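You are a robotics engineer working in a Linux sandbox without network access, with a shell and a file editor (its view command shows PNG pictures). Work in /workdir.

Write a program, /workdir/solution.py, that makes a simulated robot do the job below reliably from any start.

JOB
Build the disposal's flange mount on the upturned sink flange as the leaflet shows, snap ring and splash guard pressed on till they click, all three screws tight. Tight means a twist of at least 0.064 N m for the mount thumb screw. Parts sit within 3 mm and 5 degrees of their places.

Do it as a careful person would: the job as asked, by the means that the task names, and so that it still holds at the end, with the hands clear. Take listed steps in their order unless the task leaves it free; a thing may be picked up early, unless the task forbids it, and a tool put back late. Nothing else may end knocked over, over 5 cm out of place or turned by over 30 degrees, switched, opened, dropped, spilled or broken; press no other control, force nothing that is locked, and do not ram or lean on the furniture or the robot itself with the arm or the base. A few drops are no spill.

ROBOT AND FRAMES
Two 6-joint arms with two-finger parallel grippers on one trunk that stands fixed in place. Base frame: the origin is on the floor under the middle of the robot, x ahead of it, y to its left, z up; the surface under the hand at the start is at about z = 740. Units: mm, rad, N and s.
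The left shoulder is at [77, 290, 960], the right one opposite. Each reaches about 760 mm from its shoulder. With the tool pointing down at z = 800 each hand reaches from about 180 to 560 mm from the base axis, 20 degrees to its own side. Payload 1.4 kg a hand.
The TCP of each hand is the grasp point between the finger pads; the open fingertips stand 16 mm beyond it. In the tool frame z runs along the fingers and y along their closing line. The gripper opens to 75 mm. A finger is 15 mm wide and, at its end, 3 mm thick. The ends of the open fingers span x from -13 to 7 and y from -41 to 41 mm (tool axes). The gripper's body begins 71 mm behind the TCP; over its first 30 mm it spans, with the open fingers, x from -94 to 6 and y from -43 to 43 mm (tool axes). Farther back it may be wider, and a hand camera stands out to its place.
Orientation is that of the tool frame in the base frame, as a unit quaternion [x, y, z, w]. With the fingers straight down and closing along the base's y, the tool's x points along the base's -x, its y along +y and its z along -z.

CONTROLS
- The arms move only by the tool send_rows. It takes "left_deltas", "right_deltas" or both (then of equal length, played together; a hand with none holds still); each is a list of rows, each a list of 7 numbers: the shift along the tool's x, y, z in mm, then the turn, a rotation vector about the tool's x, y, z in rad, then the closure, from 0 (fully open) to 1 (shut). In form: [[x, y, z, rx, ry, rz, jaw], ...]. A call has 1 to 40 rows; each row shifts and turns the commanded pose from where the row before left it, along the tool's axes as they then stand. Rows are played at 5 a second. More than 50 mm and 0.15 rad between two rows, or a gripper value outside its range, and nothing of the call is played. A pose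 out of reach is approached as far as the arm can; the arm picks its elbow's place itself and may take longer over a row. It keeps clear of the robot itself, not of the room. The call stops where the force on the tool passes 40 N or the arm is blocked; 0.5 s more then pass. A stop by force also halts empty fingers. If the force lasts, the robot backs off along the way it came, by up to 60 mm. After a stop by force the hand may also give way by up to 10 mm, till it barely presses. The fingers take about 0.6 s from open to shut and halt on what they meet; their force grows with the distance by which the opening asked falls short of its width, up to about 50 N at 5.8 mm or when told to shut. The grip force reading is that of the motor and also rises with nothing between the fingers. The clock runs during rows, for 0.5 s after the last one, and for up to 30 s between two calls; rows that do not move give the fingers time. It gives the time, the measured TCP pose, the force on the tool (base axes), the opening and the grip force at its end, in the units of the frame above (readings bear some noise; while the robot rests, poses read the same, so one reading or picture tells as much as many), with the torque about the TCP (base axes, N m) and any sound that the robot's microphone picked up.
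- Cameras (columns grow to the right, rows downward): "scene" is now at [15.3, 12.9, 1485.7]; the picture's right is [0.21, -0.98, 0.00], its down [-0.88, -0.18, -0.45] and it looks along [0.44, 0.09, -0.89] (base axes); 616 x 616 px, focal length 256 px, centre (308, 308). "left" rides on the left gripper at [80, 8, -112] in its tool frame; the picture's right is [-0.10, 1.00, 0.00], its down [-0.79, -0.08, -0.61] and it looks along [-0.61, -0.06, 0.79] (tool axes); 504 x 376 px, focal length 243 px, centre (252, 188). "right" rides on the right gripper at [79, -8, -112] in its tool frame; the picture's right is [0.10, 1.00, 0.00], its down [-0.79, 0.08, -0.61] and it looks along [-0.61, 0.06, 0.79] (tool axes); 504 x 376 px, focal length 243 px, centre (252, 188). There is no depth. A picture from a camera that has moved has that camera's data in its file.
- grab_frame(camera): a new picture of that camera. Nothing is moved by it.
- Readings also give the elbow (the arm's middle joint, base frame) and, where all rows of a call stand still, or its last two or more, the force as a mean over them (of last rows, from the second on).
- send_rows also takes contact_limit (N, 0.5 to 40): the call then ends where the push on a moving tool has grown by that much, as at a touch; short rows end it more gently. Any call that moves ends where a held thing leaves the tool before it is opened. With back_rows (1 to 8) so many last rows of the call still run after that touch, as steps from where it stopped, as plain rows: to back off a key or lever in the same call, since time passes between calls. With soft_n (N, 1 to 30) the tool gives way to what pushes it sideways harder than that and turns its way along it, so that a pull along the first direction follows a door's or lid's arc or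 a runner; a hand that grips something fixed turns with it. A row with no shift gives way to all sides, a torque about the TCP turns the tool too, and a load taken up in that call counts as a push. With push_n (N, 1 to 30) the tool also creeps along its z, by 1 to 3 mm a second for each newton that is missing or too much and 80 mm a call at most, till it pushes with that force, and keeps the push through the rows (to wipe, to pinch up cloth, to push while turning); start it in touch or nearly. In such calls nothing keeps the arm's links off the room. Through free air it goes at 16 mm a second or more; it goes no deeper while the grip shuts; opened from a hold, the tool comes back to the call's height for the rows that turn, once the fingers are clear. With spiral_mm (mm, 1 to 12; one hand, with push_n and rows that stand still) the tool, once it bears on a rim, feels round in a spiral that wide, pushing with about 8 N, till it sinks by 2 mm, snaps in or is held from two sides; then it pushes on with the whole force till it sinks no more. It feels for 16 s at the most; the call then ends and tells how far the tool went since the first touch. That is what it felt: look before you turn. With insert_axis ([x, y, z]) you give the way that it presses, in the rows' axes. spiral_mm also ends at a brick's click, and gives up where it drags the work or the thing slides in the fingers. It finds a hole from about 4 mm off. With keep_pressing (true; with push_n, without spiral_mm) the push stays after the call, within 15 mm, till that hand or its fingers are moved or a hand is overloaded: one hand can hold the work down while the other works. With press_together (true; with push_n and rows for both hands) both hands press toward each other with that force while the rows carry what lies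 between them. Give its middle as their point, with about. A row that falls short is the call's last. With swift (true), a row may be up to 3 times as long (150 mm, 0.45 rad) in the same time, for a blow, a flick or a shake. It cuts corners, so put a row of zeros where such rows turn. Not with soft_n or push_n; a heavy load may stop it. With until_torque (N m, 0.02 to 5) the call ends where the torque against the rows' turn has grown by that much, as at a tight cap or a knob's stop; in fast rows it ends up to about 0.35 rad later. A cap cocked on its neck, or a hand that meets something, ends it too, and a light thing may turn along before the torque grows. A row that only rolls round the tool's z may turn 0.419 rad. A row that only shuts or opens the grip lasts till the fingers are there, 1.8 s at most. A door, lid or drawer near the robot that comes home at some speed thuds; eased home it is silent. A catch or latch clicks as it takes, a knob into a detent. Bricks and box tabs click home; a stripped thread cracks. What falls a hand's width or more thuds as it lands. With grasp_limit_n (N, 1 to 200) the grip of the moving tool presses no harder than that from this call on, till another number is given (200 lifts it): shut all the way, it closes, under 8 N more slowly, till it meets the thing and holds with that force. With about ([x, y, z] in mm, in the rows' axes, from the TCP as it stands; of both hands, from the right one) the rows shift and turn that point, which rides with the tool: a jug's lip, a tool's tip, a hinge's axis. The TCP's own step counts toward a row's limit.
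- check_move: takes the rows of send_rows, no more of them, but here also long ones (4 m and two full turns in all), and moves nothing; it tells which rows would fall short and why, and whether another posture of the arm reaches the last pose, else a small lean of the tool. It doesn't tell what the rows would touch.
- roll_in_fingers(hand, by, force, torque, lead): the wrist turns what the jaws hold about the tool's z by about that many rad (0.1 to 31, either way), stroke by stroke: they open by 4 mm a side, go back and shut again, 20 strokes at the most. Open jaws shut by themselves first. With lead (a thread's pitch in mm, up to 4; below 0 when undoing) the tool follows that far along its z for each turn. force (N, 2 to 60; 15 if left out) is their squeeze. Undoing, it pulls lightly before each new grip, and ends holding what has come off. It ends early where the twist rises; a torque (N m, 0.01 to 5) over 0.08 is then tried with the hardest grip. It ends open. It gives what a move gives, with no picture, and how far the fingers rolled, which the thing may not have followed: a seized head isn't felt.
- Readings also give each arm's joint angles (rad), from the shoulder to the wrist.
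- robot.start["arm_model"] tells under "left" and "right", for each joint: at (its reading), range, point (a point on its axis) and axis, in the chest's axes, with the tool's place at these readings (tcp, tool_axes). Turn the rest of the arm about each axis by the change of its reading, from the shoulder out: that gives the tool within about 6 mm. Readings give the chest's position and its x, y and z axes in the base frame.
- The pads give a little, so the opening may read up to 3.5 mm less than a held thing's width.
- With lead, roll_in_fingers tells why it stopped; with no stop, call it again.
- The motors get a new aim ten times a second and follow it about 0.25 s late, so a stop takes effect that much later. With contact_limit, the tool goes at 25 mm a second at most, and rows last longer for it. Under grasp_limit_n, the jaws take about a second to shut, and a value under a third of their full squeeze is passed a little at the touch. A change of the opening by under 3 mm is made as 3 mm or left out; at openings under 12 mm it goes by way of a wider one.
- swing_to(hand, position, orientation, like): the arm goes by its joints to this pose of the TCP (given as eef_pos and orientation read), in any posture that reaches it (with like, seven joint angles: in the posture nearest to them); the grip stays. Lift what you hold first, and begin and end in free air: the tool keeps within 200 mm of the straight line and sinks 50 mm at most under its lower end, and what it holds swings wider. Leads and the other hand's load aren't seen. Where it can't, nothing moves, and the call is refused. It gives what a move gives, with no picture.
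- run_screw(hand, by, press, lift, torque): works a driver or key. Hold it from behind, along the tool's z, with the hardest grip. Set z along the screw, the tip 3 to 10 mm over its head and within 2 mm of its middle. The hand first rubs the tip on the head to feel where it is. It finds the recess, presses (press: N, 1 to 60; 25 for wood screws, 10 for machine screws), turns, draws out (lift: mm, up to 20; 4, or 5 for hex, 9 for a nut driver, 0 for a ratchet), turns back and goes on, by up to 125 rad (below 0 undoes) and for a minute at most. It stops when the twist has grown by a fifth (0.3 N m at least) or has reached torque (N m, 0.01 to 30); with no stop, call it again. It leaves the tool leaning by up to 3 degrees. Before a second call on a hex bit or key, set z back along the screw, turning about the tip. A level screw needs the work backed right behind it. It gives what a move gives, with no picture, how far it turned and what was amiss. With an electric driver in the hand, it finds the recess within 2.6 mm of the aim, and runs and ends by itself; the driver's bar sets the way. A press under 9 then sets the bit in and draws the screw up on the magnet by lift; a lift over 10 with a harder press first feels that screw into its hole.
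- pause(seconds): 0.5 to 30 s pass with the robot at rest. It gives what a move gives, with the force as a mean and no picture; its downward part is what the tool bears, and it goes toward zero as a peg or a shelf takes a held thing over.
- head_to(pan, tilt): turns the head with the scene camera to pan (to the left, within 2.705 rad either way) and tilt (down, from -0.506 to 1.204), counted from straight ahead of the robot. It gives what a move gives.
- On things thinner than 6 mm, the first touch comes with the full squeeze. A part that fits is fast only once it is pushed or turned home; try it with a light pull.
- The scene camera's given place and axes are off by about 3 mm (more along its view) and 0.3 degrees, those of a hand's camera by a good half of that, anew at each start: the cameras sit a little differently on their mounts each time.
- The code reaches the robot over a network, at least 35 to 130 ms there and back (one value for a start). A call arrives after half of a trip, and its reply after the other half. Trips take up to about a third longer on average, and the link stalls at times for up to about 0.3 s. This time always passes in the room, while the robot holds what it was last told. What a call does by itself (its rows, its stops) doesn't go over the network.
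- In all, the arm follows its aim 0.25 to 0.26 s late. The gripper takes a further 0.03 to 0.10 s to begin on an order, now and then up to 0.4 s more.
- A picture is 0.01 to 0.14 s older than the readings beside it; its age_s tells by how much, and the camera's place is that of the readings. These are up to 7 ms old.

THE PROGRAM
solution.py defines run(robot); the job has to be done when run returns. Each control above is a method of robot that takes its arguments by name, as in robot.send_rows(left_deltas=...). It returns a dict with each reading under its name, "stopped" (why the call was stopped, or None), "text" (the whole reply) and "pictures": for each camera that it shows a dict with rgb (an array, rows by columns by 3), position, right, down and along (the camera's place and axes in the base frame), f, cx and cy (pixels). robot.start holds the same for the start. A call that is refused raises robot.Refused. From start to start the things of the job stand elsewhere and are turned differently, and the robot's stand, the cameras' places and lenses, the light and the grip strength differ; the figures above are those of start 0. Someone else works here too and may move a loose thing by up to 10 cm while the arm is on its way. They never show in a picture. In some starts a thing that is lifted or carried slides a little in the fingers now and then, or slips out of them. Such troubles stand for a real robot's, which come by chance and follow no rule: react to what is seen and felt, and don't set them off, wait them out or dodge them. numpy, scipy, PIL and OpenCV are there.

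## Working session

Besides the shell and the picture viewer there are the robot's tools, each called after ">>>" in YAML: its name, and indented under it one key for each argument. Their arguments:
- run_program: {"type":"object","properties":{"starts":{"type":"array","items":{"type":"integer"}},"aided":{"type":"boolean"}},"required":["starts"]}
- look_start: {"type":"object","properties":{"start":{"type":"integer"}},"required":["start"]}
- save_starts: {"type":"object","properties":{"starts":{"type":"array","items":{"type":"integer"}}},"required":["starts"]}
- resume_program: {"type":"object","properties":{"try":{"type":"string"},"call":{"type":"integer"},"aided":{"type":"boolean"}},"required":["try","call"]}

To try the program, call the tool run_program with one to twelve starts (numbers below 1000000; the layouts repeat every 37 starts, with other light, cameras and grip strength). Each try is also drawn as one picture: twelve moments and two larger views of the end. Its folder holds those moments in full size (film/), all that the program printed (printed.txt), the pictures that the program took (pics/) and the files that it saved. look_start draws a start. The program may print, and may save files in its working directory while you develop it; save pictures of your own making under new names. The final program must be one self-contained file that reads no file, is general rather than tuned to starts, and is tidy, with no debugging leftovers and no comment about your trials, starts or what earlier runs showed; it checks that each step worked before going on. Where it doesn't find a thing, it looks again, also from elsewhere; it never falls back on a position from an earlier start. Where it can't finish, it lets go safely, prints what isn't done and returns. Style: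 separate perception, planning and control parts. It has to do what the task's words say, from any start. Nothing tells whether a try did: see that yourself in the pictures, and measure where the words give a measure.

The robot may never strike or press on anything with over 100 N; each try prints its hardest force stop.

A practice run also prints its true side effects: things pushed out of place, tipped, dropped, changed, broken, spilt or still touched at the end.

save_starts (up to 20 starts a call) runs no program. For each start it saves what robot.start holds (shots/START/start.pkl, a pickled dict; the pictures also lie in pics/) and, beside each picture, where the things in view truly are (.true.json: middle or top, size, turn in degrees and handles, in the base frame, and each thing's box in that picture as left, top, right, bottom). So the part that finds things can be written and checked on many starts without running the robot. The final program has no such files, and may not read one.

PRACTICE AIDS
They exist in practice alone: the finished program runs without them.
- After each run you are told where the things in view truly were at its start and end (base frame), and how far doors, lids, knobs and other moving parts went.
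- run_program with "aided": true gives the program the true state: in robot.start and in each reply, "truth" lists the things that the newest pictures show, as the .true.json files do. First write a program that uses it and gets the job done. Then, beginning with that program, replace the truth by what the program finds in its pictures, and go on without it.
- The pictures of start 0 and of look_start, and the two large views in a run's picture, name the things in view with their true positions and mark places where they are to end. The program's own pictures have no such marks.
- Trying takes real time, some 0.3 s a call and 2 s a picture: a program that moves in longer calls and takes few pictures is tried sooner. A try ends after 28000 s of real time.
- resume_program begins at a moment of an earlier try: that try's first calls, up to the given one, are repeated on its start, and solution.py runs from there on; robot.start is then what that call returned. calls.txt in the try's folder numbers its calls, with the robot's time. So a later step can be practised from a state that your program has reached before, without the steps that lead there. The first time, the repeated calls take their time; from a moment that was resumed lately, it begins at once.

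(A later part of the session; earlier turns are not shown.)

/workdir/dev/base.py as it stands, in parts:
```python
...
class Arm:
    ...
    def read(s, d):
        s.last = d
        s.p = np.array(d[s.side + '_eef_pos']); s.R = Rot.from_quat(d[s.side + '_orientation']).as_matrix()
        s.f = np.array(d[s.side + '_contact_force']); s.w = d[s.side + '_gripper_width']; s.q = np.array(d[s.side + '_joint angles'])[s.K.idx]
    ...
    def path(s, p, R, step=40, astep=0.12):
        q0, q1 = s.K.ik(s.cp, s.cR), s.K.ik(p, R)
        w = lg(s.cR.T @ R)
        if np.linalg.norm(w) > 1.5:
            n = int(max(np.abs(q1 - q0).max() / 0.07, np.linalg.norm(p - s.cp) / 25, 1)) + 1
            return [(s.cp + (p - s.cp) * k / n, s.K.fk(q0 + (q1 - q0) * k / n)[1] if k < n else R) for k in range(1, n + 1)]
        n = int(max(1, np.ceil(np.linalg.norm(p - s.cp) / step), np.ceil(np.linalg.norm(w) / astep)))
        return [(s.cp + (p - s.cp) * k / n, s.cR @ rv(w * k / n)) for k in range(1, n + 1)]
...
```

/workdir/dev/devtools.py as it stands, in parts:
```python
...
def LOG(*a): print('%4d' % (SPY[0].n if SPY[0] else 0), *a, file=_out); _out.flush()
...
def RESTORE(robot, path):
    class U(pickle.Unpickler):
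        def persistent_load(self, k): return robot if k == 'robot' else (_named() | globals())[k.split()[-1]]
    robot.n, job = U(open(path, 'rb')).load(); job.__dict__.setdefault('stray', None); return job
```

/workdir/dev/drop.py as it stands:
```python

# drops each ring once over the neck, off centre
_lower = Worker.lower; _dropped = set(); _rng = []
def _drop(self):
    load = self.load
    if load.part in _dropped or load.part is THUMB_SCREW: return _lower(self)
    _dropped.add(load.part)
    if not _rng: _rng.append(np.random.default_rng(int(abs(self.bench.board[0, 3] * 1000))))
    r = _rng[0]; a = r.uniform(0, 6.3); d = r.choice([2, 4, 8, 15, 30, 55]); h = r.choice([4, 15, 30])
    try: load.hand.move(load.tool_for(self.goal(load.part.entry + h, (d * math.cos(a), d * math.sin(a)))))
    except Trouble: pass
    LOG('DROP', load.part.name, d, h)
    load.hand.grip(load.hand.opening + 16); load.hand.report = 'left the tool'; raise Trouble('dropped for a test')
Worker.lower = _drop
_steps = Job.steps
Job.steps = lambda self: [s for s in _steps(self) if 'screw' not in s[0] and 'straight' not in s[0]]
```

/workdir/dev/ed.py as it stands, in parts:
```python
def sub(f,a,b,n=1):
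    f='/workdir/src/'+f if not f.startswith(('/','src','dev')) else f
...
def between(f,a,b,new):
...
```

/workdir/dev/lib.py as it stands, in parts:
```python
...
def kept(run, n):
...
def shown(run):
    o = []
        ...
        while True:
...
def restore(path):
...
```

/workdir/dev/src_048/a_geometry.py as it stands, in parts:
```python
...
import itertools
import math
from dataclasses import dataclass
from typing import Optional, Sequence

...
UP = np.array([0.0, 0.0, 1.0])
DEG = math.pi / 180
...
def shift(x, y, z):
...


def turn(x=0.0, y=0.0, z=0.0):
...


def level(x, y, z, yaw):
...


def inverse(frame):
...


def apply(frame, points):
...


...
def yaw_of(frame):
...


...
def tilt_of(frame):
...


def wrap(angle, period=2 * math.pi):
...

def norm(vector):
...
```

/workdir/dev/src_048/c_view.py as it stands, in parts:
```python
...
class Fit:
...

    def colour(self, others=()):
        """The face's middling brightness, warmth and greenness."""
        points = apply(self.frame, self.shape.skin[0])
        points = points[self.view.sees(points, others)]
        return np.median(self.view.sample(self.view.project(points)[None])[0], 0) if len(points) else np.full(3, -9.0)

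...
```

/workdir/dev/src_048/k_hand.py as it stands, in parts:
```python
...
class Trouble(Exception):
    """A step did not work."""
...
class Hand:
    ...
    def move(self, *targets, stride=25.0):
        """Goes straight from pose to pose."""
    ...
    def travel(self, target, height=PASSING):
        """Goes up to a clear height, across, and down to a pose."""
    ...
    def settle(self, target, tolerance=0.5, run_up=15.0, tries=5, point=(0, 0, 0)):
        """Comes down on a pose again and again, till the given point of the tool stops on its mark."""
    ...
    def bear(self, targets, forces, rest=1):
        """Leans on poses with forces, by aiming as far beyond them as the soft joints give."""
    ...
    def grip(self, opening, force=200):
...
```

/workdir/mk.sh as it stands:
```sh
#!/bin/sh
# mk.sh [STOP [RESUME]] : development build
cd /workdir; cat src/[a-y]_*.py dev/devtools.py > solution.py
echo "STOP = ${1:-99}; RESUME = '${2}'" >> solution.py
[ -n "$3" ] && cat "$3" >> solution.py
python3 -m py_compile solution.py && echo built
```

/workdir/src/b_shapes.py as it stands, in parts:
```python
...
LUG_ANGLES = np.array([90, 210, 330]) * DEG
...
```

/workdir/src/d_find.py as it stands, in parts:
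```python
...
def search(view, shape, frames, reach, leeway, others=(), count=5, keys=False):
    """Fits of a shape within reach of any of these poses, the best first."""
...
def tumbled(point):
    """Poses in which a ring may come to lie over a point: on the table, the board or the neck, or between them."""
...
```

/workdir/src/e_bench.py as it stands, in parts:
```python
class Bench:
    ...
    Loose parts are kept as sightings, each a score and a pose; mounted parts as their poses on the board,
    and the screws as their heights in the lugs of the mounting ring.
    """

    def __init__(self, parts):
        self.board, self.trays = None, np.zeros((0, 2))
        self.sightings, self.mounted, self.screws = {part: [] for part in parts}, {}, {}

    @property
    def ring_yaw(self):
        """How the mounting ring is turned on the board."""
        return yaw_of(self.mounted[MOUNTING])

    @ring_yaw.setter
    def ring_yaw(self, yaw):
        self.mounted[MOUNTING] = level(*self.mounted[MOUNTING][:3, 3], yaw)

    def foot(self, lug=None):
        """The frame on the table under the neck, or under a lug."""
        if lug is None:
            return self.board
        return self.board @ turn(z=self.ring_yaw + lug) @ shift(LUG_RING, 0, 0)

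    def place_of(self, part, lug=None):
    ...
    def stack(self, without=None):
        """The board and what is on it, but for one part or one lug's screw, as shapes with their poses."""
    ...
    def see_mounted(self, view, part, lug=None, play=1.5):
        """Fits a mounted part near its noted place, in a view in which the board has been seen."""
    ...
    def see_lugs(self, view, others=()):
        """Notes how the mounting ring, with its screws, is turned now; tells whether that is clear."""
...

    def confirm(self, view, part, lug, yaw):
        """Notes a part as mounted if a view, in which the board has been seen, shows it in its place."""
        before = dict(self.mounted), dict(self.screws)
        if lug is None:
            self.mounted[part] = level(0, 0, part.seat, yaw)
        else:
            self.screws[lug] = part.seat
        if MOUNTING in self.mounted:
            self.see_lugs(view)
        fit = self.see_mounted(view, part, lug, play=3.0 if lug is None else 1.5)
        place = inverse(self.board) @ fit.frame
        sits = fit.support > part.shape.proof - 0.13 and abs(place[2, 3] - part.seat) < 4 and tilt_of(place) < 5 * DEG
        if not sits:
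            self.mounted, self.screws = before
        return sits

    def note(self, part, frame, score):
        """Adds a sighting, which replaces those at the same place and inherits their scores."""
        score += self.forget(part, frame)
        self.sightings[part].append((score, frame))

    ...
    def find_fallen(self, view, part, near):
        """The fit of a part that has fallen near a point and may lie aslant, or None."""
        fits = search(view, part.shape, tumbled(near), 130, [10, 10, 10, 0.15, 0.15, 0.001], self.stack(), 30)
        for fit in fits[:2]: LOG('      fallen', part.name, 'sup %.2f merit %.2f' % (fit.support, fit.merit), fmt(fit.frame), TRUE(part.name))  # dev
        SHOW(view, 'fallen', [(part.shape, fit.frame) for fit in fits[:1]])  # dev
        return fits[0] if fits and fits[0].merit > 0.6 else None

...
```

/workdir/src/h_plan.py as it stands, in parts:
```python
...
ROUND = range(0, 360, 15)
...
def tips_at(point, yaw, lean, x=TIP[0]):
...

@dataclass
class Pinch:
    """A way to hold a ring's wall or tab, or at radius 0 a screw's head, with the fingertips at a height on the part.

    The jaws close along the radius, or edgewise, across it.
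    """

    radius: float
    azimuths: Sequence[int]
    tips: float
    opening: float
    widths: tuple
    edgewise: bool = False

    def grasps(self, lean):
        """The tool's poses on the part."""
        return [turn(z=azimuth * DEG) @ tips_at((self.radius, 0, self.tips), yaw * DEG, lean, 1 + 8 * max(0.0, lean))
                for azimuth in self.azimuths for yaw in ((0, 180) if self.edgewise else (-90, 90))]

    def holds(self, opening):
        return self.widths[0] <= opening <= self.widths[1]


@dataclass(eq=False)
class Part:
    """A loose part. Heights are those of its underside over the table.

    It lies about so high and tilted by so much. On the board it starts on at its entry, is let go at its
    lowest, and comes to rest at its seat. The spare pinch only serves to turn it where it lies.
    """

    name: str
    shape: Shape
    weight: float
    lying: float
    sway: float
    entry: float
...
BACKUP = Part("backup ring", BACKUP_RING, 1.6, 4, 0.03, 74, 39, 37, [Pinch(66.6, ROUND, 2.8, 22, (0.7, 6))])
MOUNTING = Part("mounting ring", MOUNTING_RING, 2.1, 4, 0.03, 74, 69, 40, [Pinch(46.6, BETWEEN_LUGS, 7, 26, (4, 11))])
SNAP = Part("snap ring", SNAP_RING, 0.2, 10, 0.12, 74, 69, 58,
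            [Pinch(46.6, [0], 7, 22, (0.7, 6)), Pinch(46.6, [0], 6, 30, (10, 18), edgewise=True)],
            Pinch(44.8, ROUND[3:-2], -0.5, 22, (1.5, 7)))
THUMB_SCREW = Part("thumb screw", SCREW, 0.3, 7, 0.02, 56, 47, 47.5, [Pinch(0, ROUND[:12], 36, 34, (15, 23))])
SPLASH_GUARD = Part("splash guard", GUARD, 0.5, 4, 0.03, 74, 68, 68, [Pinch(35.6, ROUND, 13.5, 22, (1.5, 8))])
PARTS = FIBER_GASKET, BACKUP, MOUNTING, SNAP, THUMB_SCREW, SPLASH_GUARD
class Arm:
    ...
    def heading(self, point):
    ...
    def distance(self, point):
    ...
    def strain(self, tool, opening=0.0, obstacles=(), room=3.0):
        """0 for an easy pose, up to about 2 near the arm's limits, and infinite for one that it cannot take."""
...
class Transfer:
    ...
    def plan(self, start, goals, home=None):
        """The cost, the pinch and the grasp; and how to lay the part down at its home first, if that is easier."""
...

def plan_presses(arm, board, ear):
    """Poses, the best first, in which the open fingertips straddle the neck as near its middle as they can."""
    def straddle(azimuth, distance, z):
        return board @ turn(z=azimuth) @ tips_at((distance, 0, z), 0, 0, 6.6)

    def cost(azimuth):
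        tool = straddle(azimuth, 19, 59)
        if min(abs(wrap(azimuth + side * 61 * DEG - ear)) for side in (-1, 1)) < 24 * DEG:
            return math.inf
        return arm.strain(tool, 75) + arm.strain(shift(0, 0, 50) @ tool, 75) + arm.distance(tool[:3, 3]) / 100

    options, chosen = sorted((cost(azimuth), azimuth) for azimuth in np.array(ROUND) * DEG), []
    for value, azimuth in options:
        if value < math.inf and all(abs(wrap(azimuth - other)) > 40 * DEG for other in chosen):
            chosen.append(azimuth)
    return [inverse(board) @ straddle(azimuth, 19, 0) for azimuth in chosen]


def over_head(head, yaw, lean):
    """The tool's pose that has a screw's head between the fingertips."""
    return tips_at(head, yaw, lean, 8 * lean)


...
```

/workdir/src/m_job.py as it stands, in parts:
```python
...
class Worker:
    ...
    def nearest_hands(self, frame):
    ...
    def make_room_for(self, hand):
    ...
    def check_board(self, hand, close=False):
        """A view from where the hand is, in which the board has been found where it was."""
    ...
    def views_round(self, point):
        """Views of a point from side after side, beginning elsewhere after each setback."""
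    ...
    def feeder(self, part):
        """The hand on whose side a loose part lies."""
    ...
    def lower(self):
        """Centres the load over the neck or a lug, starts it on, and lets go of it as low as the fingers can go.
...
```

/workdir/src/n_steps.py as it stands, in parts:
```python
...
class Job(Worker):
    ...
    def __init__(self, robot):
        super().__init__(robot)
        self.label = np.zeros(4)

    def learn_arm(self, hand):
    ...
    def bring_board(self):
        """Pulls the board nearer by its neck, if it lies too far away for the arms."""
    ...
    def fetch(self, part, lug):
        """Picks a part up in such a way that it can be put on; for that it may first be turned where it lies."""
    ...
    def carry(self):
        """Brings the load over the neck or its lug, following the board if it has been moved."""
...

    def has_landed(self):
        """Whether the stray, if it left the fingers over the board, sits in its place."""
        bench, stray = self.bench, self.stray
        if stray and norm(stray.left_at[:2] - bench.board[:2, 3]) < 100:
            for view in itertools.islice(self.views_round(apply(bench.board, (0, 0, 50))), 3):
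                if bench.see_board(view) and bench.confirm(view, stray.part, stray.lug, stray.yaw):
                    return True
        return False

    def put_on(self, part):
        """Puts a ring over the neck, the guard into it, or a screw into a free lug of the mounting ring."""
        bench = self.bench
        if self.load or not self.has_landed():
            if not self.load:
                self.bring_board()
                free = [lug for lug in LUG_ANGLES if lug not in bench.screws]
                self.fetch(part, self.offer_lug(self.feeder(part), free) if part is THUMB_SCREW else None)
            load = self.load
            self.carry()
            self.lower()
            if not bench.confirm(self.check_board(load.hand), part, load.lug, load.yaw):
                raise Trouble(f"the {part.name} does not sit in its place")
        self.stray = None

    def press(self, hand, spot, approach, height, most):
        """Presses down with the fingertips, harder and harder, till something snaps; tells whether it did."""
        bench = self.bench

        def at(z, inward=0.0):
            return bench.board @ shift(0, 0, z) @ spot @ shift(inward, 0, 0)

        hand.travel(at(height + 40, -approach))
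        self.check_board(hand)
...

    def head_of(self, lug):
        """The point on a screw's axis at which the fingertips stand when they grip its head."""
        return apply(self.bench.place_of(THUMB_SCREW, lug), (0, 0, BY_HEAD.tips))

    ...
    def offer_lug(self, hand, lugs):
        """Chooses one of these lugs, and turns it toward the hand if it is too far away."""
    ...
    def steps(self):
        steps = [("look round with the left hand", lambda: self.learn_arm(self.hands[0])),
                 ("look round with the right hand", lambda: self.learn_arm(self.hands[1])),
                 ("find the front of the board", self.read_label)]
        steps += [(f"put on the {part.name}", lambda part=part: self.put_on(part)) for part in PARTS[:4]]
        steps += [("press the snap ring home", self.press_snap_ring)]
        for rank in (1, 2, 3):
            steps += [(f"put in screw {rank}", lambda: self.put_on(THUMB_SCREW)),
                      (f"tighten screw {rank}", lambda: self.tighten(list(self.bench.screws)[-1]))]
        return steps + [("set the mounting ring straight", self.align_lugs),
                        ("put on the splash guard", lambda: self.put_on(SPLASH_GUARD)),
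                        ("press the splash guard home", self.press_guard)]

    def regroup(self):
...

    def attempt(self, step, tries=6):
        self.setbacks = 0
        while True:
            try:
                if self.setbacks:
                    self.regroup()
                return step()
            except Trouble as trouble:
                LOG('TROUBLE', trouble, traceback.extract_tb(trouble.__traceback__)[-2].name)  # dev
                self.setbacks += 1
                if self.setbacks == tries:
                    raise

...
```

```bash
cd /workdir && cat > dev/t16.py <<'E'
"""support of a screw in an empty lug, and of the next ring when it is absent"""
exec(open('/workdir/dev/lib.py').read())
def SHOW(*a): pass
def TRUE(*a): return ''
import re, collections
res = collections.defaultdict(list)
for run in sorted(glob.glob('/workdir/runs/04[678]_start*')):
    lines = open(run + '/out.txt').read().split('\n')
    S = shown(run); cks = sorted(glob.glob(run + '/ck*.pkl'))
    for ck in cks:
        n = int(ck[-8:-4])
        if not os.path.exists('%s/p%04d.pkl' % (run, n)): continue
        try: job = restore(ck)
        except Exception as e: continue
        b = job.bench
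        if not b.mounted or SPLASH_GUARD in b.mounted: continue
        view = kept(run, n)['view']
        if SNAP in b.mounted and len(b.screws) < 3:
            for lug in LUG_ANGLES:
                if lug in b.screws: continue
                b.screws[lug] = 47.5; fit = b.see_mounted(view, THUMB_SCREW, lug); del b.screws[lug]
                if fit.share > .5: res['screw'].append(fit.support)
        part = next(p for p in (BACKUP, MOUNTING, SNAP, SPLASH_GUARD) if p not in b.mounted)
        b.mounted[part] = level(0, 0, part.seat, 0); res[part.name].append(b.see_mounted(view, part, None, 3.0).support)
for k, v in res.items(): print(k, len(v), np.percentile(v, [10, 50, 90, 98, 100]))
E
python3 dev/t16.py; python3 dev/vm.py 4 f 048_start22 517 536 547 599
```

```text
backup ring 36 [0.05 0.14 0.19 0.22 0.26]
mounting ring 34 [0.05 0.08 0.11 0.12 0.14]
snap ring 34 [0.29 0.34 0.42 0.46 0.46]
screw 257 [0.12 0.24 0.36 0.45 0.49]
splash guard 270 [0.16 0.21 0.3  0.37 0.46]
```

View /workdir/m.png

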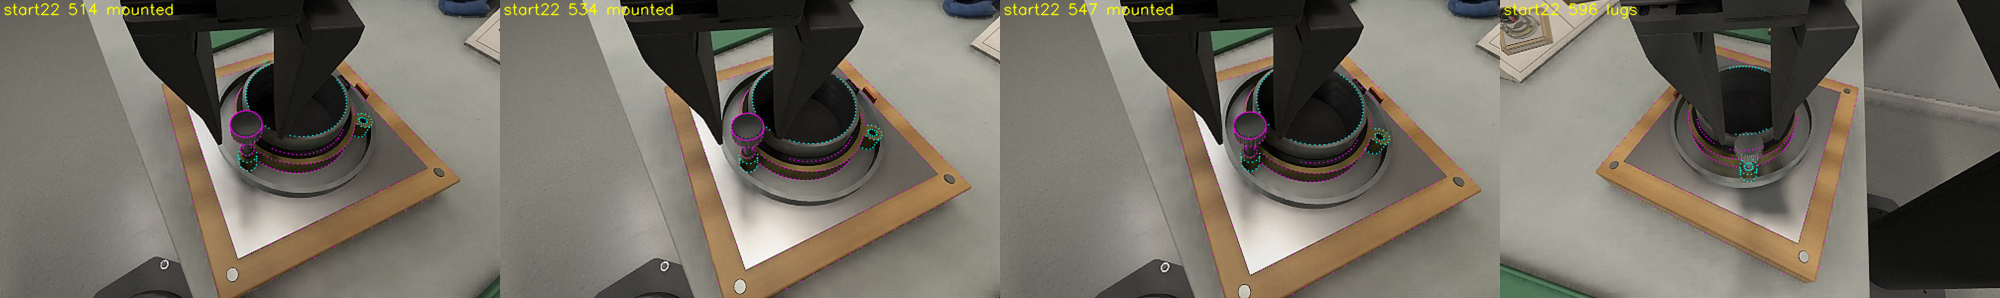

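```bash
cd /workdir && cp -r src dev/src_049 && cat dev/ed.py && python3 - <<'E'
exec(open('dev/ed.py').read())
between('src/e_bench.py', '    def confirm(self', '    def note(self', '''    def confirm(self, views, part, lug, yaw):
        """Notes a part as mounted if most of these views, in each of which the board has been seen, show it so."""
        notes, key = (self.mounted, part) if lug is None else (self.screws, lug)
        notes[key], supports = level(0, 0, part.seat, yaw) if lug is None else part.seat, []
        for view in views:
            if MOUNTING in self.mounted:
                self.see_lugs(view)
            fit = self.see_mounted(view, part, lug, play=3.0 if lug is None else 1.5)
            place = inverse(self.board) @ fit.frame
            supports.append(fit.support * (abs(place[2, 3] - part.seat) < 4.5 and tilt_of(place) < 4 * DEG))
        if np.median(supports or [0]) < 0.55:
            del notes[key]
        return key in notes

''')
sub('src/e_bench.py', '''        fits = search(view, part.shape, tumbled(near), 130, [10, 10, 10, 0.15, 0.15, 0.001], self.stack(), 30)
''', '''        fits = search(view, part.shape, tumbled(near), 130, [10, 10, 10, 0.15, 0.15, 0.001], self.stack(), 30)
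        fits = [fit for fit in fits if tilt_of(fit.frame) < 45 * DEG and fit.elevation > 20 * DEG]
''')
sub('src/c_view.py', '''    def colour(self, others=()):
        """The face's middling''', '''    @property
    def elevation(self):
        """The angle by which the camera stands over the thing's plane."""
        eye = apply(inverse(self.frame), self.view.eye)
        return math.asin(eye[2] / norm(eye))

    def colour(self, others=()):
        """The face's middling''')
between('src/n_steps.py', '    def has_landed(self', '    def press(self', '''    def has_landed(self):
        """Whether the stray, if it left the fingers over the board, sits in its place."""
        bench, stray = self.bench, self.stray
        if not stray or norm(stray.left_at[:2] - bench.board[:2, 3]) > 100:
            return False
        views = filter(bench.see_board, self.views_round(apply(bench.board, (0, 0, 50))))
        return bench.confirm(itertools.islice(views, 3), stray.part, stray.lug, stray.yaw)

    def put_on(self, part):
        """Puts a ring over the neck, the guard into it, or a screw into a free lug of the mounting ring."""
        bench = self.bench
        if not self.load:
            if self.has_landed():
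                return
            if not self.stray:
                self.bring_board()
            free = [lug for lug in LUG_ANGLES if lug not in bench.screws]
            self.fetch(part, self.offer_lug(self.feeder(part), free) if part is THUMB_SCREW else None)
        load = self.load
        self.carry()
        self.lower()
        if not bench.confirm([self.check_board(load.hand)], part, load.lug, load.yaw):
            raise Trouble(f"the {part.name} does not sit in its place")

''')
E
grep -n "def between" -A6 dev/ed.py
```

```text
def sub(f,a,b,n=1):
    f='/workdir/src/'+f if not f.startswith(('/','src','dev')) else f
    s=open(f).read(); assert s.count(a)>=1,(f,a); assert n==0 or s.count(a)==n,(f,a,s.count(a)); open(f,'w').write(s.replace(a,b))
def between(f,a,b,new):
    f='/workdir/src/'+f; s=open(f).read(); i=s.index(a); j=s.index(b,i) if b else len(s); open(f,'w').write(s[:i]+new+s[j:])
4:def between(f,a,b,new):
5-    f='/workdir/src/'+f; s=open(f).read(); i=s.index(a); j=s.index(b,i) if b else len(s); open(f,'w').write(s[:i]+new+s[j:])Traceback (most recent call last):
  File "<stdin>", line 2, in <module>
  File "<string>", line 5, in between
FileNotFoundError: [Errno 2] No such file or directory: '/workdir/src/src/e_bench.py'
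```

```bash
cd /workdir && python3 - <<'E'
exec(open('dev/ed.py').read())
between('e_bench.py', '    def confirm(self', '    def note(self', '''    def confirm(self, views, part, lug, yaw):
        """Notes a part as mounted if most of these views, in each of which the board has been seen, show it so."""
        notes, key = (self.mounted, part) if lug is None else (self.screws, lug)
        notes[key], supports = level(0, 0, part.seat, yaw) if lug is None else part.seat, []
        for view in views:
            if MOUNTING in self.mounted:
                self.see_lugs(view)
            fit = self.see_mounted(view, part, lug, play=3.0 if lug is None else 1.5)
            place = inverse(self.board) @ fit.frame
            supports.append(fit.support * (abs(place[2, 3] - part.seat) < 4.5 and tilt_of(place) < 4 * DEG))
        if np.median(supports or [0]) < 0.55:
            del notes[key]
        return key in notes

''')
sub('e_bench.py', '''        fits = search(view, part.shape, tumbled(near), 130, [10, 10, 10, 0.15, 0.15, 0.001], self.stack(), 30)
''', '''        fits = search(view, part.shape, tumbled(near), 130, [10, 10, 10, 0.15, 0.15, 0.001], self.stack(), 30)
        fits = [fit for fit in fits if fit.elevation > 20 * DEG]
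''')
sub('c_view.py', '''    def colour(self, others=()):
        """The face's middling''', '''    @property
    def elevation(self):
        """The angle by which the camera stands over the thing's plane."""
        eye = apply(inverse(self.frame), self.view.eye)
        return math.asin(eye[2] / norm(eye))

    def colour(self, others=()):
        """The face's middling''')
between('n_steps.py', '    def has_landed(self', '    def head_of(self', '''    def has_landed(self):
        """Whether the stray, if it left the fingers over the board, sits in its place."""
        bench, stray = self.bench, self.stray
        if not stray or norm(stray.left_at[:2] - bench.board[:2, 3]) > 100:
            return False
        views = filter(bench.see_board, self.views_round(apply(bench.board, (0, 0, 50))))
        return bench.confirm(itertools.islice(views, 3), stray.part, stray.lug, stray.yaw)

    def put_on(self, part):
        """Puts a ring over the neck, the guard into it, or a screw into a free lug of the mounting ring."""
        bench = self.bench
        if not self.load:
            if self.has_landed():
                return
            if not self.stray:
                self.bring_board()
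            free = [lug for lug in LUG_ANGLES if lug not in bench.screws]
            self.fetch(part, self.offer_lug(self.feeder(part), free) if part is THUMB_SCREW else None)
        load = self.load
        self.carry()
        self.lower()
        if not bench.confirm([self.check_board(load.hand)], part, load.lug, load.yaw):
            raise Trouble(f"the {part.name} does not sit in its place")

    def press(self, hand, push):
        """Presses down with the fingertips, harder and harder, till something snaps; tells whether it did."""
        def at(height, inward):
            return self.bench.board @ shift(0, 0, height) @ push.tool @ shift(inward * push.approach, 0, 0)

        self.make_room_for(hand)
        hand.grip(push.opening)
        hand.travel(at(40, -1))
        self.check_board(hand)
        for _ in range(3):
            hand.settle(at(19 if push.approach else 6, -1), 0.7)
            self.check_board(hand, close=True)
            if norm((hand.tool - at(0, -1))[:2, 3]) < 1.2:
                break
        if push.approach:
            hand.move(at(7, -1), at(7, 1), stride=3)
        hand.move(at(0, 1), stride=3)
        self.check_board(hand, True)  # dev
        LOG('   tips', apply(inverse(self.bench.board) @ hand.tool, (6.6, 0, 16)))  # dev
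        for force in range(6, 35, 2):
            bearing = hand.bear([at(0, 1)], [-force * UP])
            LOG('      press', force, hand.force, 'lead %.0f' % norm((hand.aim - hand.reading)[:3, 3]))  # dev
            snapped = "heard:" in hand.report
            if snapped or not bearing:
                break
        if bearing:
            hand.bear([at(0, 1)] * 3, [-share * force * UP for share in (0.6, 0.3, 0)])
        hand.move(at(7, -1), at(40, -1), stride=8)
        view = self.check_board(hand)  # dev
        self.bench.see_mounted(view, SNAP if push.approach else SPLASH_GUARD)  # dev
        return snapped

    def snap_on(self, part, plan):
        """Puts a part on and presses it home, each time at another of the spots that the plan gives."""
        bench = self.bench
        self.put_on(part)
        options = [(hand, push) for hand in self.nearest_hands(bench.board)
                   for push in plan(hand.arm, bench.board, yaw_of(bench.mounted[part]))[:3]]
        self.presses[part] += 1
        if not options or not self.press(*options[(self.presses[part] - 1) % len(options)]):
            raise Trouble(f"the {part.name} did not click")
        bench.mounted[part] = shift(0, 0, -2) @ bench.mounted[part]

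''')
sub('n_steps.py', '''        self.label = np.zeros(4)
''', '''        self.label, self.presses = np.zeros(4), Counter()
''')
sub('a_geometry.py', 'import math\n', 'import math\nfrom collections import Counter\n')
sub('n_steps.py', '''for part in PARTS[:4]]
        steps += [("press the snap ring home", self.press_snap_ring)]
''', '''for part in PARTS[:3]]
        steps += [("press on the snap ring", lambda: self.snap_on(SNAP, plan_ring_pushes))]
''')
sub('n_steps.py', '''                        ("put on the splash guard", lambda: self.put_on(SPLASH_GUARD)),
                        ("press the splash guard home", self.press_guard)]
''', '''                        ("press on the splash guard", lambda: self.snap_on(SPLASH_GUARD, plan_guard_pushes))]
''')
sub('n_steps.py', '''    def attempt(self, step, tries=6):
        self.setbacks = 0
''', '''    def attempt(self, step, tries=8):
        self.setbacks, self.stray = 0, None
''')
sub('n_steps.py', '''            except Trouble as trouble:
                LOG('TROUBLE', trouble, traceback.extract_tb(trouble.__traceback__)[-2].name)  # dev
''', '''            except Trouble:
                LOG('TROUBLE', sys.exc_info()[1], traceback.extract_tb(sys.exc_info()[2])[-2].name)  # dev
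''')
between('h_plan.py', 'def plan_presses(', 'def over_head(', '''@dataclass
class Push:
    """The tool's pose on the board as it presses a part home, and how far aside of that it comes down."""

    tool: np.ndarray
    opening: float
    approach: float = 0.0


def plan_ring_pushes(arm, board, ear):
    """Pushes on the snap ring, the best first, with the open fingertips astride the neck and off the ring's ear."""
    def straddle(azimuth):
        return turn(z=azimuth) @ tips_at((19, 0, SNAP.seat + 1), 0, 0, 6.6)

    def cost(azimuth):
        tool = board @ straddle(azimuth)
        if min(abs(wrap(azimuth + side * 61 * DEG - ear)) for side in (-1, 1)) < 24 * DEG:
            return math.inf
        return arm.strain(tool, 75) + arm.strain(shift(0, 0, 50) @ tool, 75) + arm.distance(tool[:3, 3]) / 100

    options, chosen = sorted((cost(azimuth), azimuth) for azimuth in np.array(ROUND) * DEG), []
    for value, azimuth in options:
        if value < math.inf and all(abs(wrap(azimuth - other)) > 40 * DEG for other in chosen):
            chosen.append(azimuth)
    return [Push(straddle(azimuth), 75, 1.8) for azimuth in chosen]


def plan_guard_pushes(arm, board, _yaw):
    """Pushes on the guard's rim with both fingertips."""
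    ahead = arm.heading(board[:3, 3]) - yaw_of(board)
    return [Push(min((tips_at((0, 0, SPLASH_GUARD.seat + 21), ahead + yaw, lean * DEG) for lean in (0, 10, 20)),
                     key=lambda tool: arm.strain(shift(0, 0, 21) @ board @ tool, 69)), 69)
            for yaw in (0, 0.8, -0.8)]


''')
E
sed -i "s/job.__dict__.setdefault('stray', None); return job/return job/" dev/devtools.py; ./mk.sh 99 "" dev/drop.py; cat dev/s7.py
```

```text
built
"""summary of a batch"""
import re,sys,glob
for f in sorted(glob.glob('runs/%s_start*/out.txt'%sys.argv[1])):
    print(f); name=''; att=[]
    for l in open(f):
        if 'CHECKPOINT' in l: name=l.split('CHECKPOINT')[1].split(' t=')[0].strip()
        if 'TROUBLE' in l or 'REFUSED' in l or ('heard' in l and 'snap' not in l) or ('stopped' in l and 'torque grew' not in l) or 'out of reach' in l: print('    ',name,':',l.strip()[:220])
        m=re.search(r'goal (\S+) (\S+)',l)
        if m and float(m[2])>9: print('    ',name,':',l.strip())
        m=re.search(r'attempts (\d+)',l)
        if m: att.append(m[1])
    print('     attempts',' '.join(att))
```

```bash
cd /workdir && sed -i '/^_steps = /d; /^Job.steps = /d' dev/drop.py && ./mk.sh 99 "" dev/drop.py
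```

```text
built
```

>>> run_program:
  starts: [7,35,21,16,28,33,30,8]
  aided: true

```text
start 7: the program ran to its end; ended at 1829 s after 1063 calls; force stops 0; side effects: none; picture: runs/050_start7/film.png
truly, at the start (base frame, mm): upturned sink flange middle [368.0, 29.0, 777.0], turned -78.0 degrees; fiber gasket middle [227.0, 335.0, 760.0], turned 81.0 degrees; backup ring middle [439.0, 296.0, 750.0], turned -92.0 degrees; mounting ring middle [462.0, -207.0, 752.0], turned -89.0 degrees; snap ring middle [329.0, -178.0, 756.0], turned 177.0 degrees; mount thumb screw middle [252.0, -327.0, 773.0], turned -89.0 degrees; mount thumb screw middle [302.0, -326.0, 773.0], turned -89.0 degrees; mount thumb screw middle [352.0, -324.0, 773.0], turned -89.0 degrees; splash guard middle [416.0, -321.0, 754.0], turned -89.0 degrees; backup ring tray middle [364.0, 298.0, 746.0], turned -92.0 degrees; mounting ring tray middle [375.0, -249.0, 751.0], turned -89.0 degrees
truly, at the end (base frame, mm): upturned sink flange middle [368.0, 29.0, 777.0], turned -78.0 degrees; fiber gasket middle [370.0, 21.0, 782.0], turned -77.0 degrees; backup ring middle [369.0, 29.0, 783.0], turned 147.0 degrees; mounting ring middle [364.0, 34.0, 788.0], turned 41.0 degrees; snap ring middle [368.0, 28.0, 804.0], turned -80.0 degrees; mount thumb screw middle [424.0, 40.0, 807.0], turned 72.0 degrees; mount thumb screw middle [331.0, 73.0, 807.0], turned 137.0 degrees; mount thumb screw middle [349.0, -24.0, 807.0], turned -106.0 degrees; splash guard middle [368.0, 29.0, 817.0], turned 103.0 degrees; backup ring tray middle [364.0, 298.0, 746.0], turned -92.0 degrees; mounting ring tray middle [375.0, -249.0, 751.0], turned -89.0 degrees

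start 35: the program ran to its end; ended at 4899 s after 1880 calls; force stops 0; side effects: none; picture: runs/050_start35/film.png
truly, at the start (base frame, mm): upturned sink flange middle [369.0, 77.0, 777.0], turned -72.0 degrees; fiber gasket middle [351.0, 439.0, 759.0], turned 122.0 degrees; backup ring middle [519.0, 316.0, 750.0], turned -4.0 degrees; mounting ring middle [525.0, -161.0, 752.0], turned -91.0 degrees; snap ring middle [341.0, -171.0, 758.0], turned 5.0 degrees; mount thumb screw middle [310.0, -273.0, 773.0], turned -91.0 degrees; mount thumb screw middle [360.0, -274.0, 773.0], turned -91.0 degrees; mount thumb screw middle [410.0, -274.0, 773.0], turned -91.0 degrees; splash guard middle [475.0, -273.0, 754.0], turned -91.0 degrees; mounting ring tray middle [436.0, -200.0, 751.0], turned -91.0 degrees; backup ring tray middle [466.0, 359.0, 746.0], turned -92.0 degrees
truly, at the end (base frame, mm): upturned sink flange middle [370.0, 77.0, 777.0], turned -72.0 degrees; fiber gasket middle [372.0, 70.0, 782.0], turned -72.0 degrees; backup ring middle [370.0, 78.0, 783.0], turned 81.0 degrees; mounting ring middle [365.0, 82.0, 788.0], turned 48.0 degrees; snap ring middle [370.0, 77.0, 804.0], turned -72.0 degrees; mount thumb screw middle [425.0, 96.0, 807.0], turned -42.0 degrees; mount thumb screw middle [359.0, 22.0, 807.0], turned -117.0 degrees; mount thumb screw middle [328.0, 116.0, 807.0], turned -172.0 degrees; splash guard middle [373.0, 85.0, 823.0], turned 67.0 degrees; backup ring tray middle [466.0, 359.0, 746.0], turned -92.0 degrees; mounting ring tray middle [436.0, -200.0, 751.0], turned -91.0 degrees
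Stopped: the splash guard was not found. Not done: press on the splash guard

start 21: the program ran to its end; ended at 2453 s after 1258 calls; force stops 0; side effects: none; picture: runs/050_start21/film.png
truly, at the start (base frame, mm): upturned sink flange middle [408.0, 28.0, 777.0], turned -163.0 degrees; fiber gasket middle [319.0, 379.0, 760.0], turned -141.0 degrees; backup ring middle [517.0, 299.0, 750.0], turned 0.0 degrees; mounting ring middle [488.0, -216.0, 752.0], turned -160.0 degrees; snap ring middle [305.0, -244.0, 757.0], turned 169.0 degrees; mount thumb screw middle [291.0, -355.0, 773.0], turned -88.0 degrees; mount thumb screw middle [341.0, -353.0, 773.0], turned -88.0 degrees; mount thumb screw middle [390.0, -351.0, 773.0], turned -88.0 degrees; splash guard middle [455.0, -347.0, 754.0], turned -88.0 degrees; mounting ring tray middle [413.0, -275.0, 751.0], turned -88.0 degrees; backup ring tray middle [455.0, 310.0, 746.0], turned -89.0 degrees
truly, at the end (base frame, mm): upturned sink flange middle [408.0, 28.0, 777.0], turned -163.0 degrees; fiber gasket middle [400.0, 26.0, 782.0], turned -162.0 degrees; backup ring middle [408.0, 28.0, 783.0], turned -60.0 degrees; mounting ring middle [401.0, 29.0, 788.0], turned 77.0 degrees; snap ring middle [407.0, 27.0, 804.0], turned -161.0 degrees; mount thumb screw middle [446.0, 69.0, 807.0], turned 34.0 degrees; mount thumb screw middle [352.0, 40.0, 807.0], turned 40.0 degrees; mount thumb screw middle [424.0, -27.0, 807.0], turned 140.0 degrees; splash guard middle [408.0, 28.0, 817.0], turned 108.0 degrees; mounting ring tray middle [413.0, -275.0, 751.0], turned -88.0 degrees; backup ring tray middle [455.0, 310.0, 746.0], turned -89.0 degrees

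start 16: the program ran to its end; ended at 2279 s after 1197 calls; force stops 0; side effects: none; picture: runs/050_start16/film.png
truly, at the start (base frame, mm): upturned sink flange middle [340.0, -23.0, 777.0], turned -170.0 degrees; fiber gasket middle [291.0, 198.0, 760.0], turned 67.0 degrees; backup ring middle [492.0, 268.0, 750.0], turned -85.0 degrees; mounting ring middle [464.0, -269.0, 752.0], turned -87.0 degrees; snap ring middle [220.0, -261.0, 759.0], turned 26.0 degrees; mount thumb screw middle [257.0, -394.0, 773.0], turned -87.0 degrees; mount thumb screw middle [306.0, -391.0, 773.0], turned -87.0 degrees; mount thumb screw middle [356.0, -389.0, 773.0], turned -87.0 degrees; splash guard middle [421.0, -384.0, 754.0], turned -87.0 degrees; mounting ring tray middle [378.0, -313.0, 751.0], turned -87.0 degrees; backup ring tray middle [417.0, 261.0, 746.0], turned -85.0 degrees; flange mount leaflet middle [726.0, -265.0, 873.0], turned -94.0 degrees
truly, at the end (base frame, mm): upturned sink flange middle [340.0, -23.0, 777.0], turned -170.0 degrees; fiber gasket middle [331.0, -24.0, 782.0], turned -170.0 degrees; backup ring middle [340.0, -23.0, 783.0], turned 163.0 degrees; mounting ring middle [344.0, -19.0, 788.0], turned -50.0 degrees; snap ring middle [339.0, -23.0, 804.0], turned -170.0 degrees; mount thumb screw middle [349.0, -79.0, 807.0], turned -47.0 degrees; mount thumb screw middle [285.0, -4.0, 807.0], turned 79.0 degrees; mount thumb screw middle [383.0, 13.0, 807.0], turned 1.0 degrees; splash guard middle [340.0, -23.0, 817.0], turned 10.0 degrees; mounting ring tray middle [378.0, -313.0, 751.0], turned -87.0 degrees; backup ring tray middle [417.0, 261.0, 746.0], turned -85.0 degrees

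start 28: the program ran to its end; ended at 2218 s after 1229 calls; force stops 1, the hardest at 40 N; side effects: none; picture: runs/050_start28/film.png
truly, at the start (base frame, mm): upturned sink flange middle [465.0, 97.0, 777.0], turned -86.0 degrees; fiber gasket middle [351.0, 341.0, 760.0], turned -93.0 degrees; backup ring middle [563.0, 403.0, 750.0], turned 49.0 degrees; mounting ring middle [565.0, -155.0, 752.0], turned -92.0 degrees; snap ring middle [320.0, -114.0, 759.0], turned -159.0 degrees; mount thumb screw middle [347.0, -261.0, 773.0], turned -92.0 degrees; mount thumb screw middle [397.0, -263.0, 773.0], turned -92.0 degrees; mount thumb screw middle [447.0, -266.0, 773.0], turned -92.0 degrees; splash guard middle [512.0, -266.0, 754.0], turned -92.0 degrees; mounting ring tray middle [475.0, -192.0, 751.0], turned -92.0 degrees; backup ring tray middle [473.0, 361.0, 746.0], turned -93.0 degrees
truly, at the end (base frame, mm): upturned sink flange middle [426.0, 68.0, 777.0], turned -88.0 degrees; fiber gasket middle [428.0, 61.0, 782.0], turned -86.0 degrees; backup ring middle [427.0, 68.0, 783.0], turned 56.0 degrees; mounting ring middle [424.0, 74.0, 788.0], turned 31.0 degrees; snap ring middle [426.0, 68.0, 804.0], turned -90.0 degrees; mount thumb screw middle [484.0, 70.0, 807.0], turned 167.0 degrees; mount thumb screw middle [399.0, 19.0, 807.0], turned 81.0 degrees; mount thumb screw middle [398.0, 118.0, 807.0], turned -28.0 degrees; splash guard middle [426.0, 68.0, 817.0], turned 2.0 degrees; backup ring tray middle [473.0, 361.0, 746.0], turned -93.0 degrees; mounting ring tray middle [475.0, -192.0, 751.0], turned -92.0 degrees

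start 33: the program ran to its end; ended at 2241 s after 1187 calls; force stops 0; side effects: none; picture: runs/050_start33/film.png
truly, at the start (base frame, mm): upturned sink flange middle [375.0, 73.0, 777.0], turned 168.0 degrees; fiber gasket middle [358.0, 425.0, 760.0], turned 7.0 degrees; backup ring middle [556.0, 328.0, 750.0], turned 151.0 degrees; mounting ring middle [511.0, -179.0, 752.0], turned -91.0 degrees; snap ring middle [276.0, -145.0, 759.0], turned -133.0 degrees; mount thumb screw middle [296.0, -290.0, 773.0], turned -91.0 degrees; mount thumb screw middle [346.0, -291.0, 773.0], turned -91.0 degrees; mount thumb screw middle [396.0, -292.0, 773.0], turned -91.0 degrees; splash guard middle [461.0, -291.0, 754.0], turned -91.0 degrees; mounting ring tray middle [422.0, -217.0, 751.0], turned -91.0 degrees; backup ring tray middle [464.0, 364.0, 746.0], turned -91.0 degrees
truly, at the end (base frame, mm): upturned sink flange middle [375.0, 73.0, 777.0], turned 168.0 degrees; fiber gasket middle [368.0, 75.0, 782.0], turned 168.0 degrees; backup ring middle [376.0, 74.0, 783.0], turned -27.0 degrees; mounting ring middle [371.0, 78.0, 788.0], turned 47.0 degrees; snap ring middle [375.0, 73.0, 804.0], turned 168.0 degrees; mount thumb screw middle [431.0, 90.0, 807.0], turned 76.0 degrees; mount thumb screw middle [363.0, 18.0, 807.0], turned -175.0 degrees; mount thumb screw middle [335.0, 112.0, 807.0], turned 92.0 degrees; splash guard middle [375.0, 73.0, 817.0], turned 78.0 degrees; mounting ring tray middle [422.0, -217.0, 751.0], turned -91.0 degrees; backup ring tray middle [464.0, 364.0, 746.0], turned -91.0 degrees

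start 30: the program ran to its end; ended at 4568 s after 1814 calls; force stops 0; side effects: none; picture: runs/050_start30/film.png
truly, at the start (base frame, mm): upturned sink flange middle [377.0, 92.0, 777.0], turned -15.0 degrees; fiber gasket middle [334.0, 359.0, 760.0], turned 99.0 degrees; backup ring middle [550.0, 404.0, 750.0], turned 165.0 degrees; mounting ring middle [482.0, -130.0, 752.0], turned -177.0 degrees; snap ring middle [276.0, -116.0, 759.0], turned 35.0 degrees; mount thumb screw middle [282.0, -268.0, 773.0], turned -90.0 degrees; mount thumb screw middle [332.0, -268.0, 773.0], turned -90.0 degrees; mount thumb screw middle [382.0, -268.0, 773.0], turned -90.0 degrees; splash guard middle [447.0, -266.0, 754.0], turned -90.0 degrees; mounting ring tray middle [407.0, -193.0, 751.0], turned -90.0 degrees; backup ring tray middle [460.0, 367.0, 746.0], turned -88.0 degrees; flange mount leaflet middle [735.0, -159.0, 873.0], turned -93.0 degrees
truly, at the end (base frame, mm): upturned sink flange middle [377.0, 92.0, 777.0], turned -15.0 degrees; fiber gasket middle [385.0, 90.0, 782.0], turned -17.0 degrees; backup ring middle [378.0, 93.0, 783.0], turned 9.0 degrees; mounting ring middle [380.0, 99.0, 788.0], turned -16.0 degrees; snap ring middle [378.0, 92.0, 804.0], turned -16.0 degrees; mount thumb screw middle [417.0, 52.0, 807.0], turned 6.0 degrees; mount thumb screw middle [393.0, 148.0, 807.0], turned 65.0 degrees; mount thumb screw middle [322.0, 79.0, 807.0], turned -174.0 degrees; splash guard middle [377.0, 92.0, 817.0], turned -106.0 degrees; backup ring tray middle [460.0, 367.0, 746.0], turned -88.0 degrees; mounting ring tray middle [407.0, -193.0, 751.0], turned -90.0 degrees

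start 8: the program ran to its end; ended at 2330 s after 1289 calls; force stops 0; side effects: none; picture: runs/050_start8/film.png
truly, at the start (base frame, mm): upturned sink flange middle [497.0, 111.0, 777.0], turned 0.0 degrees; fiber gasket middle [358.0, 436.0, 759.0], turned 175.0 degrees; backup ring middle [575.0, 332.0, 750.0], turned 78.0 degrees; mounting ring middle [558.0, -139.0, 752.0], turned 5.0 degrees; snap ring middle [335.0, -128.0, 759.0], turned -69.0 degrees; mount thumb screw middle [339.0, -253.0, 773.0], turned -97.0 degrees; mount thumb screw middle [389.0, -260.0, 773.0], turned -97.0 degrees; mount thumb screw middle [439.0, -266.0, 773.0], turned -97.0 degrees; splash guard middle [503.0, -272.0, 754.0], turned -97.0 degrees; mounting ring tray middle [473.0, -194.0, 751.0], turned -97.0 degrees
truly, at the end (base frame, mm): upturned sink flange middle [435.0, 67.0, 777.0], turned -3.0 degrees; fiber gasket middle [443.0, 67.0, 782.0], turned -2.0 degrees; backup ring middle [435.0, 68.0, 783.0], turned 53.0 degrees; mounting ring middle [436.0, 74.0, 788.0], turned -2.0 degrees; snap ring middle [436.0, 67.0, 804.0], turned -3.0 degrees; mount thumb screw middle [484.0, 37.0, 807.0], turned 9.0 degrees; mount thumb screw middle [438.0, 124.0, 807.0], turned -94.0 degrees; mount thumb screw middle [386.0, 40.0, 807.0], turned 37.0 degrees; splash guard middle [435.0, 67.0, 817.0], turned 43.0 degrees; backup ring tray middle [484.0, 368.0, 746.0], turned -94.0 degrees; mounting ring tray middle [473.0, -194.0, 751.0], turned -97.0 degrees
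```

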